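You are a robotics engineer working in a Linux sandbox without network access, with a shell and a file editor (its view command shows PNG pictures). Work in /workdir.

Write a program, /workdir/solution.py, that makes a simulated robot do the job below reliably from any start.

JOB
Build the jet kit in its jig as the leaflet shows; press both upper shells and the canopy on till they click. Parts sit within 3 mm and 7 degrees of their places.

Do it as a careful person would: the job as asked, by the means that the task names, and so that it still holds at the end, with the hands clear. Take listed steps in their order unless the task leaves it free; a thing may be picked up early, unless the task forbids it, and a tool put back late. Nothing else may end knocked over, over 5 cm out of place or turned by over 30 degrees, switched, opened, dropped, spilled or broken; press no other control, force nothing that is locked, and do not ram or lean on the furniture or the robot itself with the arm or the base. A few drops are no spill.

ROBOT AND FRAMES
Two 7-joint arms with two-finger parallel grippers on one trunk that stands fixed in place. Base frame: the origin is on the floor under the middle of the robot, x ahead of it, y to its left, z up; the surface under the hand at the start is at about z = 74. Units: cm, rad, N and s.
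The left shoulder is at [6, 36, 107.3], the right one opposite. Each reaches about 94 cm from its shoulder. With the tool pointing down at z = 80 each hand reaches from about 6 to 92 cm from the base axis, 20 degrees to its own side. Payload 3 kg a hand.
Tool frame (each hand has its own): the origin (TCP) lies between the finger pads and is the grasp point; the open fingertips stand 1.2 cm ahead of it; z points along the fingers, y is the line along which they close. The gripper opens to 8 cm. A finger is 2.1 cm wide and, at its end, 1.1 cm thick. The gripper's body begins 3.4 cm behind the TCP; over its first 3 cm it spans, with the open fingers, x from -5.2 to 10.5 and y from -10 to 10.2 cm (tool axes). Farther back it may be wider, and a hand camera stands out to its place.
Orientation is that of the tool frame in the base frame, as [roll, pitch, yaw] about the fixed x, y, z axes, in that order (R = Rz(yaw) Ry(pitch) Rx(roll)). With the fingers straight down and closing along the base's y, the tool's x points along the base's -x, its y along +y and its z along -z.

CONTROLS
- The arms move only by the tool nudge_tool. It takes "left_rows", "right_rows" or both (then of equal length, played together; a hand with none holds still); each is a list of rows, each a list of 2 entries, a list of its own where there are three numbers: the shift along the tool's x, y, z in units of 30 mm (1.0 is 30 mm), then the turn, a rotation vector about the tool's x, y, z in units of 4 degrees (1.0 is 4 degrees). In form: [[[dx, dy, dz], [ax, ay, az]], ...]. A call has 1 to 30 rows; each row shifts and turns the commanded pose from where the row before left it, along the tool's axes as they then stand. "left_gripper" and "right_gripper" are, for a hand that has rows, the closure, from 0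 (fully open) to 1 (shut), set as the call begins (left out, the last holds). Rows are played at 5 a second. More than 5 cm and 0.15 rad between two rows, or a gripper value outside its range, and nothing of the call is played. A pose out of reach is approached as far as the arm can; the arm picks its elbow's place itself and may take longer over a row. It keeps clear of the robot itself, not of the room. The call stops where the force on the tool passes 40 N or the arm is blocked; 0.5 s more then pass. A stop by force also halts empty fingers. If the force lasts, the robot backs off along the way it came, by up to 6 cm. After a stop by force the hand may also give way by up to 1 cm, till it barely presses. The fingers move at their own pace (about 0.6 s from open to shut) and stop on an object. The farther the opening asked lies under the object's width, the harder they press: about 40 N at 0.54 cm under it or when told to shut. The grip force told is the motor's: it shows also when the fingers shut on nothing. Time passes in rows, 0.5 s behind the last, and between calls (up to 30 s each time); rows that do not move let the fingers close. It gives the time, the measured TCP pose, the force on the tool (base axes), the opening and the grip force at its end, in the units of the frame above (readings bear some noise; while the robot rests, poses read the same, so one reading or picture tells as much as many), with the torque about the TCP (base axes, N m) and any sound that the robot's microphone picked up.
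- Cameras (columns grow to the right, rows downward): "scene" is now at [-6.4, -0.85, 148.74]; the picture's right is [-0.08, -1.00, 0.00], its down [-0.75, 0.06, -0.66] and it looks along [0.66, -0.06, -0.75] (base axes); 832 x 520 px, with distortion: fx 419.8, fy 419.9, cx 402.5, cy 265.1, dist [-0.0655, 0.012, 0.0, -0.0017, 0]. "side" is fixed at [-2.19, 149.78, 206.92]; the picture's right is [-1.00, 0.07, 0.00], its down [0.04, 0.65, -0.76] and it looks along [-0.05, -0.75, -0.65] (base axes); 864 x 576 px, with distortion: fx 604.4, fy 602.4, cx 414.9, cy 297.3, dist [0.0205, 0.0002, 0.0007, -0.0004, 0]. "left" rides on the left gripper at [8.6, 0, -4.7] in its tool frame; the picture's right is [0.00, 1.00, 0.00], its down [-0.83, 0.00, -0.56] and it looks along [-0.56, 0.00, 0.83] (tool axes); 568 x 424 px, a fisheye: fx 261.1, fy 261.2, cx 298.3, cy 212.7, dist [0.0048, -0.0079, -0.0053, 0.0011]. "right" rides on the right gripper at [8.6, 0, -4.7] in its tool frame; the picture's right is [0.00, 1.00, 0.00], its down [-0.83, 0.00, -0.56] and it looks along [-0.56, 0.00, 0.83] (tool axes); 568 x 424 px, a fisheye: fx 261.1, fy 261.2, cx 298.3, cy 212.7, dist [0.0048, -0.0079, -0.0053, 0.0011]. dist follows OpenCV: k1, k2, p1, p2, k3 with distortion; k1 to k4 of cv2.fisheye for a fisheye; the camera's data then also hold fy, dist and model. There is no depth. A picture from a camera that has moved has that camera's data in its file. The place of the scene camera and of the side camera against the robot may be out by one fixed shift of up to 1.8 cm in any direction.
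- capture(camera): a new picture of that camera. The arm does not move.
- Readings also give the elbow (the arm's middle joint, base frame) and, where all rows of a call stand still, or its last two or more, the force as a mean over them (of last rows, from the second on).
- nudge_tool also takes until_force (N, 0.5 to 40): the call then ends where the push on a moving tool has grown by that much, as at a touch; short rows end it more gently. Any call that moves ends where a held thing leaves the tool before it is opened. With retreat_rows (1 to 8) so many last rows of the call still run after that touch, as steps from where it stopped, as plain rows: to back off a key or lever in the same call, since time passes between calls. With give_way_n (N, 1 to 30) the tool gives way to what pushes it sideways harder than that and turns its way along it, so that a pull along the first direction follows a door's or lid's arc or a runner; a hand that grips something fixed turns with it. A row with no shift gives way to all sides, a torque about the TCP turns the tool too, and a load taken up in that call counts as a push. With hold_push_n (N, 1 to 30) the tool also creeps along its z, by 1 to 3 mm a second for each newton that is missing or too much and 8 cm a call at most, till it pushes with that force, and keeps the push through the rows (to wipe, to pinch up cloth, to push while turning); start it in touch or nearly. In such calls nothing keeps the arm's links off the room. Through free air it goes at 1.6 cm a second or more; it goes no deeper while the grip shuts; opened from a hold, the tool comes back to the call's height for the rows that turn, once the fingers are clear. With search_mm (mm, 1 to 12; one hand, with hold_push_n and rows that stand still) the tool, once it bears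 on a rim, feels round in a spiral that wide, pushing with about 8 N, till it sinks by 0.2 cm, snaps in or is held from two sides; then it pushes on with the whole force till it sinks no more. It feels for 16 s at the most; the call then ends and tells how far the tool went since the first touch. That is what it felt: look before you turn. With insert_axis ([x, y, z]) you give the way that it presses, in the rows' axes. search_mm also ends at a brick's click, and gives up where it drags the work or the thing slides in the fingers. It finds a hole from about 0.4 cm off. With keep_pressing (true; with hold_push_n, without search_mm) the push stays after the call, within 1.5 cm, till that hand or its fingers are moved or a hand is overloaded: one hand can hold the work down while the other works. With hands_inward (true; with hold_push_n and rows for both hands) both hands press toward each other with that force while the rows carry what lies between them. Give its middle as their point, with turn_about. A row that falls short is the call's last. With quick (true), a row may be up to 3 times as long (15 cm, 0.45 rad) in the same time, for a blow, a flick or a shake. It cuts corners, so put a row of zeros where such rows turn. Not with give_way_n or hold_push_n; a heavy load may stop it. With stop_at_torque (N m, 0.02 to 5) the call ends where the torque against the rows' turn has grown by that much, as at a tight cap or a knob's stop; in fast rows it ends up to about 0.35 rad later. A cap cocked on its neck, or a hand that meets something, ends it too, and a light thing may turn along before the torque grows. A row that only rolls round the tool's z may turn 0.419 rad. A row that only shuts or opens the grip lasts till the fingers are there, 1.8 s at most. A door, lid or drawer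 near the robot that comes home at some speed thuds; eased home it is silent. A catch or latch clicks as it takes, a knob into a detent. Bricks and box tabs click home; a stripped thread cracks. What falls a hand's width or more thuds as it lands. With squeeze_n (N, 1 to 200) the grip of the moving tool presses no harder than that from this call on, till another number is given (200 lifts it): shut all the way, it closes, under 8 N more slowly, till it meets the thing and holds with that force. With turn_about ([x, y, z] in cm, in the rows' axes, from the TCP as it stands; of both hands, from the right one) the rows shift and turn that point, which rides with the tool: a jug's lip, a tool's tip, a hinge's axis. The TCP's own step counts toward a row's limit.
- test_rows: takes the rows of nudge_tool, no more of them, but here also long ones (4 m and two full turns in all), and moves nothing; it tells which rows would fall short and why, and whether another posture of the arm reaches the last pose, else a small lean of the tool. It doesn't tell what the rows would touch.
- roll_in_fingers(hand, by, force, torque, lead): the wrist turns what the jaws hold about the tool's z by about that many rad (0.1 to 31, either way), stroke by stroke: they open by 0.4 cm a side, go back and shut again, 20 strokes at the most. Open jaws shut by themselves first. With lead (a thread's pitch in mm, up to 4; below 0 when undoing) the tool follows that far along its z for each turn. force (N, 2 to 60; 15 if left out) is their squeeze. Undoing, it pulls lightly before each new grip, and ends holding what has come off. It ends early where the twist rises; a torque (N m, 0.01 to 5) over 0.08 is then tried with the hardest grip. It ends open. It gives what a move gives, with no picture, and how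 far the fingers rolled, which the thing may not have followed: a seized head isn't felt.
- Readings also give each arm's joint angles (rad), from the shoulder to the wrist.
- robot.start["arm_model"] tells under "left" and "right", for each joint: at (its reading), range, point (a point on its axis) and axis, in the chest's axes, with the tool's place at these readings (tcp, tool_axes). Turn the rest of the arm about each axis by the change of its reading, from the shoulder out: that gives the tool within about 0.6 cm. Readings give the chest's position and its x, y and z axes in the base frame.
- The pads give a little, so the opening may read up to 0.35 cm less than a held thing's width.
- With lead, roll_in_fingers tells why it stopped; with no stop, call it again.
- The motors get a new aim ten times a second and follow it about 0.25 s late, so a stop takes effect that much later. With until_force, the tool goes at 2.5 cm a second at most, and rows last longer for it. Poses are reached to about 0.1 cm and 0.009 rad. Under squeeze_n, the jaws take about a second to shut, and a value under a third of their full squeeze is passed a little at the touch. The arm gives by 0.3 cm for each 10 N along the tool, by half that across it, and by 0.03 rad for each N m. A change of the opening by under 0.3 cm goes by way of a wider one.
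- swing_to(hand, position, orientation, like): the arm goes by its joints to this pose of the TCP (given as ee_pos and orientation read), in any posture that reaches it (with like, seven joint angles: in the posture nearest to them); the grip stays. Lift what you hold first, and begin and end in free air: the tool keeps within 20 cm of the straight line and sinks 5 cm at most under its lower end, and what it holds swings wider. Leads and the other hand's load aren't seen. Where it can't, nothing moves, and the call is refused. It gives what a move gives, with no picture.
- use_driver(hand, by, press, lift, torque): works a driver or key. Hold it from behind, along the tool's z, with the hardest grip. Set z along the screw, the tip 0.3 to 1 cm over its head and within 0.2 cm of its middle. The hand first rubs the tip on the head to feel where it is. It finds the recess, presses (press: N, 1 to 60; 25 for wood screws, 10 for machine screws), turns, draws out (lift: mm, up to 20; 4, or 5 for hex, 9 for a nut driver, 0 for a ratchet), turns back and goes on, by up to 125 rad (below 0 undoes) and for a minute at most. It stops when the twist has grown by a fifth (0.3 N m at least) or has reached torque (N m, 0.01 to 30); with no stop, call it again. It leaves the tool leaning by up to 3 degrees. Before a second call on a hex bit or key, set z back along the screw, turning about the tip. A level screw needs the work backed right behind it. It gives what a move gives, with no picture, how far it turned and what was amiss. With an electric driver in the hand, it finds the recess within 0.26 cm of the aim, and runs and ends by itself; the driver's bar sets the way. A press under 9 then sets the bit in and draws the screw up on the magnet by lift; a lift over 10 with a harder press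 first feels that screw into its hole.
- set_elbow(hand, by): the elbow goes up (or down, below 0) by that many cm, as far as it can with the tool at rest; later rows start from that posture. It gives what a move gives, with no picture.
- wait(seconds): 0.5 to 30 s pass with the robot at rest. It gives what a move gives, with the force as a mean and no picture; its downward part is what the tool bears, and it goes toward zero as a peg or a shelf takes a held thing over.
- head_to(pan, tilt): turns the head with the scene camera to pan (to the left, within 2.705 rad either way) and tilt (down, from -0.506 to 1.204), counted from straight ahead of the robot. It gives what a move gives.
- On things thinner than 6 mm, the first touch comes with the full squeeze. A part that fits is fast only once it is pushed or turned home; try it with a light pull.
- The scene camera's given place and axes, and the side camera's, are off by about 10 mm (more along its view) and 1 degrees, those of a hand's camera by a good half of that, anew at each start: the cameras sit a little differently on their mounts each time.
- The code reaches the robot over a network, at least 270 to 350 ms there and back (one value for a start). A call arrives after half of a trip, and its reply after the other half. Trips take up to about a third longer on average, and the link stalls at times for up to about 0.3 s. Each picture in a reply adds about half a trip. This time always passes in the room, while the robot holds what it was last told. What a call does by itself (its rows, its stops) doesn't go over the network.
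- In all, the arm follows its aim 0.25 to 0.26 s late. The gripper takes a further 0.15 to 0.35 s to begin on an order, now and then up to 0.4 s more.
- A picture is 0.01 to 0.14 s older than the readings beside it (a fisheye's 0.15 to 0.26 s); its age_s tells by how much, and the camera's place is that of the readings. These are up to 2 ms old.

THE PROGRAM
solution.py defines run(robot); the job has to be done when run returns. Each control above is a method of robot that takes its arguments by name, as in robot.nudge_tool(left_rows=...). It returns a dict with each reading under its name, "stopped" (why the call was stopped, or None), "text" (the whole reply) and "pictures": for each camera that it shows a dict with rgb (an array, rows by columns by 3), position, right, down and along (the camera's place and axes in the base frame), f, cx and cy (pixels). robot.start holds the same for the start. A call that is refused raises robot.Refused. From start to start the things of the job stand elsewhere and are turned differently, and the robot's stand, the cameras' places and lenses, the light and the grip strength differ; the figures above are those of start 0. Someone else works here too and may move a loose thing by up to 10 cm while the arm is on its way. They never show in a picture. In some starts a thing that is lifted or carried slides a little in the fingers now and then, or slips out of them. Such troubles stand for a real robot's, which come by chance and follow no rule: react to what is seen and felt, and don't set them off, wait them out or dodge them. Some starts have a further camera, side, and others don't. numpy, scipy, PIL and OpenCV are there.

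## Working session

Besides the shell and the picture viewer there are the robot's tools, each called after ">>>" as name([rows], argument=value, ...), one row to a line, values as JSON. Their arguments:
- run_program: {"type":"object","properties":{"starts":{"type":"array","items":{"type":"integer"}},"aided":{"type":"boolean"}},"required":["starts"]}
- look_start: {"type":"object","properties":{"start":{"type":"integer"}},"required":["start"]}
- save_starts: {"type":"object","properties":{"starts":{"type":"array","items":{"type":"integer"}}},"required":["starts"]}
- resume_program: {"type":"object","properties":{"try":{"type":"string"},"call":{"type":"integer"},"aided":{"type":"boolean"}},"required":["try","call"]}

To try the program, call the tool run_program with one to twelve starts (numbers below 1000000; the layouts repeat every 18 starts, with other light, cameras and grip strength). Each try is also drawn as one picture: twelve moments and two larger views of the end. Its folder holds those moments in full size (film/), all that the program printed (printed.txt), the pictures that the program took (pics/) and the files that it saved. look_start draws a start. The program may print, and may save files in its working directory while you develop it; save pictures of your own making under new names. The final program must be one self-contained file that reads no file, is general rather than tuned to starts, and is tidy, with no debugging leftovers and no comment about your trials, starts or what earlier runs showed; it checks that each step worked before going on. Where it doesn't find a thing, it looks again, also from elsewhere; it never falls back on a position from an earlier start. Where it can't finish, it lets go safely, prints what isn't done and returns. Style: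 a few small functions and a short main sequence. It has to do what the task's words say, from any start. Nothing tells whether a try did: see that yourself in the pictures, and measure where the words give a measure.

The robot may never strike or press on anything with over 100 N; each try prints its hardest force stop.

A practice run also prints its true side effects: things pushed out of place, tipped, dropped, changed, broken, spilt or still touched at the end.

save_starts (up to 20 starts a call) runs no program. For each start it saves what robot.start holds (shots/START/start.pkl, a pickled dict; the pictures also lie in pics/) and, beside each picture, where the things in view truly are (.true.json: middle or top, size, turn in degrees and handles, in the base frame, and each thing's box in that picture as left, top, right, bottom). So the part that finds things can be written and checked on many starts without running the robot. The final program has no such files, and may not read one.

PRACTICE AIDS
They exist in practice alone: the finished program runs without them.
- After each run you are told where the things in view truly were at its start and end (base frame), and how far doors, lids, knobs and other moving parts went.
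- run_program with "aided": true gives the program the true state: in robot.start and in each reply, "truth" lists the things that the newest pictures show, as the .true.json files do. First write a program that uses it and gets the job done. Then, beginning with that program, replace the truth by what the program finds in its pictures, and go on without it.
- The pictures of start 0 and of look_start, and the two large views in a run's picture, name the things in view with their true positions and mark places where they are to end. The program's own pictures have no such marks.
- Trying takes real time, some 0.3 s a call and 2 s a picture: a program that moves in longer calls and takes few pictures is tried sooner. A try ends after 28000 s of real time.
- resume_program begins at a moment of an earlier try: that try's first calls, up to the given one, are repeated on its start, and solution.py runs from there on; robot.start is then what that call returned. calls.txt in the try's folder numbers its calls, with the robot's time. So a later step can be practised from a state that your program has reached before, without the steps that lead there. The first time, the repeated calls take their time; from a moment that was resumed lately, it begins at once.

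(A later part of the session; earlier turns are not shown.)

View /workdir/v/a.png

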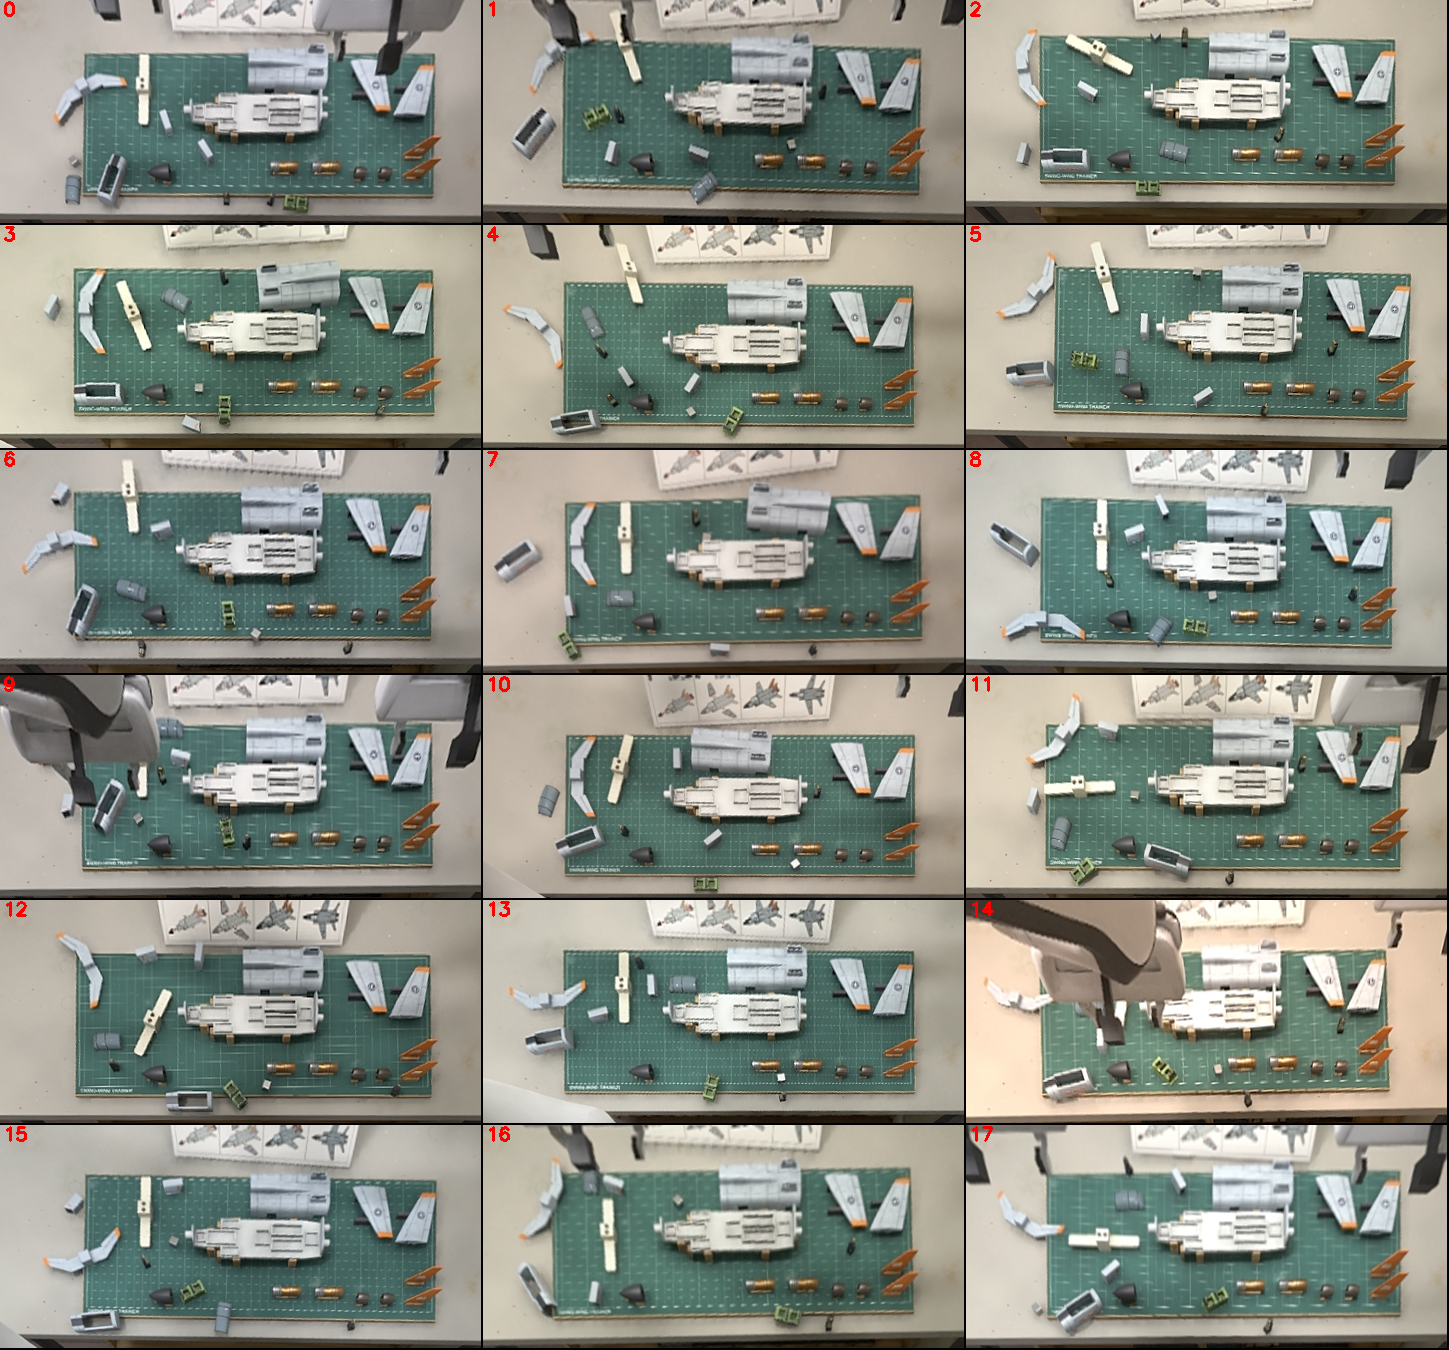

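```bash
cd /workdir; ls; ls dev runs; wc -l dev/*.py
```

```text
dev
pics
runs
shots
solution.py
start0
v
dev:
c_006_start10.pkl
c_006_start15.pkl
c_007_start10.pkl
c_007_start12.pkl
c_008_start12.pkl
c_011_start0.pkl
cal.py
geo.py
hull.pkl
m_hull.py
m_parts.py
m_shell.py
mesh.py
mv.py
parts.pkl
shell.pkl
x0.py

runs:
002_start6
003_start3
004_start7
005_start10
005_start15
006_start10
006_start15
007_start10
007_start12
008_start12
009_start0
010_start0
011_start0
012_start0
013_start0
014_start0
015_start0
016_start0
017_start0
018_start0
019_start0
   53 dev/cal.py
   69 dev/geo.py
   22 dev/m_hull.py
   51 dev/m_parts.py
   41 dev/m_shell.py
  111 dev/mesh.py
   66 dev/mv.py
  115 dev/x0.py
  528 total
```

```bash
cd /workdir; cat dev/mv.py; cat dev/x0.py; cat /tmp/x.py
```

```text
import numpy as np, cv2, pickle, time
from scipy.spatial.transform import Rotation as Rot
np.set_printoptions(precision=3,suppress=True,linewidth=160)
def rz(a): return Rot.from_euler('z',a,degrees=True).as_matrix()
def ry(a): return Rot.from_euler('y',a,degrees=True).as_matrix()
def rx(a): return Rot.from_euler('x',a,degrees=True).as_matrix()
DOWN=np.diag([-1.,1,-1]); Z=[[0,0,0],[0,0,0]]
CAMP=np.array([8.6,0,-4.7]); CAMR=np.array([[0,1,0],[-.8269,0,-.5623],[-.5623,0,.8269]]).T
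class Bot:
    def __init__(s,robot):
        s.r=robot; s.last=robot.start; s.log=[]; s.cmd={h:s.pose(h) for h in('left','right')}
    def pose(s,h):
        return np.array(s.last[h+'_ee_pos'],float),Rot.from_euler('xyz',s.last[h+'_orientation']).as_matrix()
    def rows(s,p0,R0,p,R,step=4.5,ang=.14):
        rv=Rot.from_matrix(R0.T@R).as_rotvec()
        n=int(max(1,np.ceil(np.linalg.norm(p-p0)/step),np.ceil(np.linalg.norm(rv)/ang)))
        out=[];Rc=R0
        for i in range(n):
            out.append([(Rc.T@(p-p0)/n/3).tolist(),(np.degrees(rv)/n/4).tolist()]); Rc=Rc@Rot.from_rotvec(rv/n).as_matrix()
        return out
    def call(s,name,**k):
        t=time.time(); r=getattr(s.r,name)(**k); s.dt=time.time()-t
        if 'left_ee_pos' in r: s.last=r
        return r
    def go(s,h,p,R=None,step=4.5,ang=.14,settle=3,**k):
        p0,R0=s.cmd[h]; p=np.array(p,float); R=R0 if R is None else R
        rows=s.rows(p0,R0,p,R,step,ang)+[Z]*settle
        if 'grip' in k: k[h+'_gripper']=k.pop('grip')
        for i in range(0,len(rows),30):
            r=s.call('nudge_tool',**{h+'_rows':rows[i:i+30]},**k)
            if r['stopped']: break
        s.cmd[h]=(p,R); pm,Rm=s.pose(h)
        if r['stopped'] or np.linalg.norm(pm-p)>.6 or Rot.from_matrix(R.T@Rm).magnitude()>.03:
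            ('until_force' in k and r['stopped']) or print('SHORT',h,p,pm,r['stopped'],'|',r['text'].split('time_s')[0][:300]); s.cmd[h]=(pm,Rm)
        return r
    def look(s,h,target,dist,R):
        Rc=R@CAMR; c=np.array(target,float)-dist*Rc[:,2]
        return s.go(h,c-R@CAMP,R)
    def snap(s,h,tag):
        r=s.call('capture',camera=h); pic=dict(r['pictures'][h]); pic['tag']=tag; pic['hand']=h
        if h in('left','right'): pic['tp'],pic['tR']=s.pose(h); pic['gap']=s.last[h+'_finger_gap']
        pic['truth']=r.get('truth'); s.log.append(pic); return pic
    def save(s,name='log.pkl'): pickle.dump(s.log,open(name,'wb'))
from scipy.optimize import least_squares
def fk(model,q):
    R=np.eye(3); t=np.array([0,0,107.3]); pts=[]
    for a,p,d in zip(np.array(model['axis']),np.array(model['point']),q-np.array(model['at'])):
        pts.append(R@p+t); Q=Rot.from_rotvec(a/np.linalg.norm(a)*d).as_matrix(); t=t+R@(p-Q@p); R=R@Q
    return R@model['tcp']+t,R@np.array(model['tool_axes']).T,np.array(pts)
def ik(model,p,R):
    lo,hi=np.array(model['range']).T; lo=lo+.12; hi=hi-.12; lo[3]+=.25; best=None
    az=np.arctan2(p[1]-model['point'][0][1],p[0]-6)*model['axis'][0][2]
    def f(q):
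        a,B,_=fk(model,q); return np.r_[a-p,30*Rot.from_matrix(B@R.T).as_rotvec(),.05*q[2],.01*q[4]]
    for j7 in(-2.6,-.8,1):
        s=least_squares(f,np.clip([az,.3,0,1.8,0,1,j7],lo+.01,hi-.01),bounds=(lo,hi),max_nfev=40)
        if best is None or s.cost<best.cost: best=s
    return best.x,np.linalg.norm(best.fun[:6])
def swing(s,h,p,R):
    p=np.array(p,float); q,e=ik(s.r.start['arm_model'][h] if 'arm_model' in s.r.start else s.model[h],p,R); t0=s.last['time_s']
    try: r=s.call('swing_to',hand=h,position=p.tolist(),orientation=Rot.from_matrix(R).as_euler('xyz').tolist(),like=q.tolist())
    except s.r.Refused as x: print('REFUSED',p,round(e,2),q,x); return False
    s.cmd[h]=(p,R); pm,Rm=s.pose(h)
    if s.verbose: print('swing',round(e,2),q,np.array(r[h+'_joint angles'])-q,pm-p,round(Rot.from_matrix(R.T@Rm).magnitude(),3),round(r['time_s']-t0,1),round(s.dt,1),r['stopped'])
    return True
Bot.swing=swing; Bot.verbose=False
def Tm(p,R=None,yaw=0):
    T=np.eye(4); T[:3,:3]=rz(yaw) if R is None else R; T[:3,3]=p; return T
def txt(r): return r['text'].split('time_s')[0][:260].replace('\n',' ')
def travel(b,h,T,up=90):
    p0,R0=b.cmd[h]
    if p0[2]<up-.5: b.go(h,[p0[0],p0[1],up],settle=0)
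    p=T[:3,3]
    assert b.swing(h,[p[0],p[1],max(up,p[2])],T[:3,:3])
def exact(b,h,p,n=4,tol=.03):
    for i in range(n):
        e=b.pose(h)[0]-p
        if np.linalg.norm(e[:2])<tol: break
        b.go(h,b.cmd[h][0]-e,settle=1)
    return b.pose(h)[0]-p
def truth(b,h,name):
    r=b.call('capture',camera=h); return [(t['centre'],t['yaw'],t['tilt']) for t in r['truth'] if t['name']==name]
def grasp(p,yaw=0,lean=0,roll=0): return Tm(p,rz(yaw)@ry(lean)@rx(roll)@DOWN)
def pick(b,h,T,gap,sq=200):
    travel(b,h,T); p=T[:3,3]
    b.go(h,p+[0,0,3],grip=1-gap/8); b.go(h,p,step=1); e=exact(b,h,p)
    r=b.go(h,b.cmd[h][0],grip=1,squeeze_n=sq,settle=5); M=Tm(*b.pose(h))
    print('pick',e,'gap',r[h+'_finger_gap'],r[h+'_grasp_force'],r[h+'_force'],txt(r)); b.go(h,p+[0,0,4],step=2); return M
import sys; sys.path.insert(0,'/workdir/dev')
J=Tm([65.5,0,75],yaw=-90)
def view(b,h,t,d,az,tilt,tag=''):
    R=rz(az)@ry(34.2-tilt)@DOWN; p=np.array(t,float)-d*(R@CAMR)[:,2]-R@CAMP
    travel(b,h,Tm(p,R)); b.go(h,p); return b.snap(h,tag)
def use(b,h):
    o='left' if h=='right' else 'right'; s=1 if o=='left' else -1
    if abs(b.cmd[o][0][1]-50*s)>1: travel(b,o,Tm([35,50*s,100],DOWN))
def snd(r): return ' SOUND:'+str(r.get('sound')) if r.get('sound') else (' '+txt(r) if 'click' in r['text'] else '')
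def insert(b,h,D,ax,eng,force=4,back=2.5):
    ax=np.array(ax,float); p=D[:3,3]; travel(b,h,Tm(p-ax*(eng+back),D[:3,:3]),92); b.go(h,p-ax*(eng+back),step=3)
    b.snap(h,'held'); u=np.cross(ax,[1,0,0] if abs(ax[0])<.5 else [0,1,0]); v=np.cross(ax,u)
    for off in[(0,0),(1,0),(0,1),(-1,0),(0,-1),(1,1),(-1,1),(-1,-1),(1,-1)]:
        q=p-ax*(eng+.25)+.14*(off[0]*u+off[1]*v); b.go(h,q,step=1)
        for i in range(4):
            e=b.pose(h)[0]-q; e-=ax*(e@ax)
            if np.linalg.norm(e)<.035: break
            b.go(h,b.cmd[h][0]-e,settle=1)
        r=b.go(h,b.cmd[h][0]+ax*(eng+.8),step=.15,until_force=force,settle=0); d=b.pose(h)[0]-p
        print('  try',off,J[:3,:3].T@d,snd(r))
        if -d@ax<min(.22,eng*.6) or 'snap' in snd(r): return
        b.go(h,b.cmd[h][0]-ax*(eng+.25+d@ax),settle=0)
def push(b,h,ax,f,far=1.5):
    p=b.pose(h)[0]; r=b.go(h,b.cmd[h][0]+np.array(ax)*far,step=.1,until_force=f,settle=0); print('  push',f,b.pose(h)[0]-p,r[h+'_force'],snd(r))
def release(b,h,more=.5,out=(0,0,4)):
    g=b.last[h+'_finger_gap']; r=b.go(h,b.cmd[h][0],grip=max(0,1-(g+more)/8),settle=4); print('  open',r[h+'_finger_gap'],r[h+'_force'],snd(r))
    r=b.go(h,b.cmd[h][0]+out,step=1)
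def report(b,h,name,p):
    T=truth(b,h,name)
    for c,y,t in T:
        if np.linalg.norm(np.array(c)-p)<7: print('  true',(np.linalg.inv(J)@[*c,1])[:3],y,t)
def job(b,h,name,P,G,gap,D,eng,ax=(0,0,-1),sq=15,after=None,**k):
    use(b,h); print(name,'call',len(CALLS)); pick(b,h,P@G,gap,sq); D=J@D@G
    insert(b,h,D,ax,eng,**k)
    if after: after()
    release(b,h); report(b,h,name,D[:3,3])
CALLS=[]
_c=Bot.call
def _call(s,name,**k): CALLS.append(name); return _c(s,name,**k)
Bot.call=_call
def resume(robot):
    b=Bot(robot); b.model=pickle.load(open('/workdir/shots/0/start.pkl','rb'))['arm_model']; return b
def press(b,h,p,f,R=None):
    p=(J@[*p,1])[:3]; R=rz(-90)@DOWN if R is None else R
    b.go(h,b.cmd[h][0],grip=1,squeeze_n=15); travel(b,h,Tm(p+[0,0,4],R)); b.go(h,p+[0,0,1.25+.8]); push(b,h,(0,0,-1),f,2.5); print('  tip z',b.pose(h)[0][2]-75-1.25); b.go(h,p+[0,0,5])
def probe(b,h,p,ax,eng,offs,force=3):
    ax=np.array(ax,float); out=[]
    for off in offs:
        q=p-ax*(eng+.2)+J[:3,:3]@off; b.go(h,q,step=.7)
        for i in range(4):
            e=b.pose(h)[0]-q; e-=ax*(e@ax)
            if np.linalg.norm(e)<.035: break
            b.go(h,b.cmd[h][0]-e,settle=1)
        r=b.go(h,b.cmd[h][0]+ax*(eng+.8),step=.15,until_force=force,settle=0); d=J[:3,:3].T@(b.pose(h)[0]-p); out.append(d)
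        print('  try',off,d,snd(r)); b.go(h,b.cmd[h][0]+ax*(d@J[:3,:3].T@-ax-eng-.2),settle=0)
    return out
def snd(r):
    t=r['text']; l=[x for x in t.split('\n') if any(w in x for w in('lick','ound','thud','heard'))]
    return ' '.join(l)
def creep(b,h,ax,fmax,n=25,ds=.15):
    p=b.pose(h)[0]; ax=np.array(ax,float); o=[]
    for i in range(n):
        v=b.cmd[h][1].T@ax*ds/3; r=b.call('nudge_tool',**{h+'_rows':[[v.tolist(),[0,0,0]],Z,Z]}); b.cmd[h]=(b.cmd[h][0]+ax*ds,b.cmd[h][1])
        f=-ax@r[h+'_mean force'] if h+'_mean force' in r else 0; o.append(f'{(b.pose(h)[0]-p)@ax:.2f}/{f:.0f}{snd(r)}')
        if f>fmax or r['stopped'] or snd(r): break
    print('  creep',' '.join(o),b.pose(h)[0]-p)
def insert(b,h,D,ax,eng,force=3,back=2.5,hold=4,err=(0,0,0),ok=.2):
    ax=np.array(ax,float); p=D[:3,3]; R=D[:3,:3]
    if np.linalg.norm(b.cmd[h][0]-p)>4: travel(b,h,Tm(p-ax*(eng+back),R),92); b.go(h,p-ax*(eng+back),step=3)
    b.snap(h,'held'); u=np.cross(ax,[1,0,0] if abs(ax[0])<.5 else [0,1,0]); v=np.cross(ax,u)
    q=p-ax*(eng+.25)+J[:3,:3]@err; b.go(h,q,step=1)
    for i in range(4):
        e=b.pose(h)[0]-q; e-=ax*(e@ax)
        if np.linalg.norm(e)<.035: break
        b.go(h,b.cmd[h][0]-e,settle=1)
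    for k in range(3):
        r=b.go(h,b.cmd[h][0]+ax*(-(b.pose(h)[0]-p)@ax+.6),step=.15,until_force=force,settle=0); d=b.pose(h)[0]-p
        print('  touch',J[:3,:3].T@d,snd(r))
        if -d@ax<ok or 'snap' in snd(r): return
        for amp in(.15,.25,.35,.45):
            t=np.linspace(0,1,21); pts=amp*(np.sin(4*np.pi*t)[:,None]*u+np.sin(2*np.pi*t)[:,None]*v)
            rows=[[(R.T@s/3).tolist(),[0,0,0]] for s in np.diff(pts,axis=0)]
            kw={} if (R.T@ax)[2]>.999 else dict(insert_axis=(R.T@ax).tolist())
            r=b.call('nudge_tool',**{h+'_rows':rows},hold_push_n=hold,**kw); b.cmd[h]=(b.pose(h)[0],R); d2=b.pose(h)[0]-p
            print('   rub',amp,J[:3,:3].T@d2,r[h+'_force'],round(b.dt,1),snd(r),txt(r))
            if -d2@ax<ok or 'snap' in snd(r): return
            if (d2-d)@ax>.15: break
        else: raise SystemExit('no')
def release(b,h,more=.5,out=(0,0,4)):
    g=b.last[h+'_finger_gap']; r=b.call('nudge_tool',**{h+'_rows':[Z]*4,h+'_gripper':max(0,1-(g+more)/8)}); print('  open',r[h+'_finger_gap'],r[h+'_force'],snd(r))
    r=b.go(h,b.cmd[h][0]+out,step=1)
def sidelook(b,h,c,az,tilt=70,d=13):
    o='left' if h=='right' else 'right'; view(b,o,c,d,az,tilt,'side'); use(b,h)
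def run(robot):
    b=resume(robot); L,R='left','right'; d=2.6; F=(0,1,0)
    def safe(f,*a,**k):
        try: f(*a,**k)
        except SystemExit: print('FAILED'); b.snap(a[1],'fail'); b.save(); raise RuntimeError
    for y0,y in((-27.84,1.7),(-33.64,-1.7)):
        safe(job,b,R,'exhaust nozzle',Tm([53.03,y0,76.1],yaw=-90),grasp([1.8,0,1.0],0,35),3.4,Tm([19.0,y,3.87]),1.5,ax=F,sq=25,after=lambda:(creep(b,R,F,5),b.snap(R,'in')))
    safe(job,b,L,'nose cone',Tm([52.47,15.5,76.72],yaw=-90),grasp([-1.2,0,.85],0),4.6,Tm([-10.41,0,3.4]),1.6,ax=(0,-1,0),sq=25,after=lambda:(creep(b,L,(0,-1,0),5),b.snap(L,'in')))
    safe(job,b,R,'starboard kit wing',Tm([66.0,-39.83,76.74],yaw=-90),grasp([1.7,4.2,.7],-109,-12),7.2,Tm([5.39,4.3,3.76]),3.9,ax=(-1,0,0),sq=25,back=1.5,after=lambda:(creep(b,R,(-1,0,0),5),b.snap(R,'in')))
    safe(job,b,R,'port kit wing',Tm([78.5,-29.83,76.74],yaw=-90),grasp([1.7,-4.2,.7],109,-12),7.2,Tm([5.39,-4.3,3.76]),3.9,ax=(1,0,0),sq=25,back=1.5,after=lambda:(creep(b,R,(1,0,0),5),b.snap(R,'in')))
    b.save(); print(len(CALLS))
```

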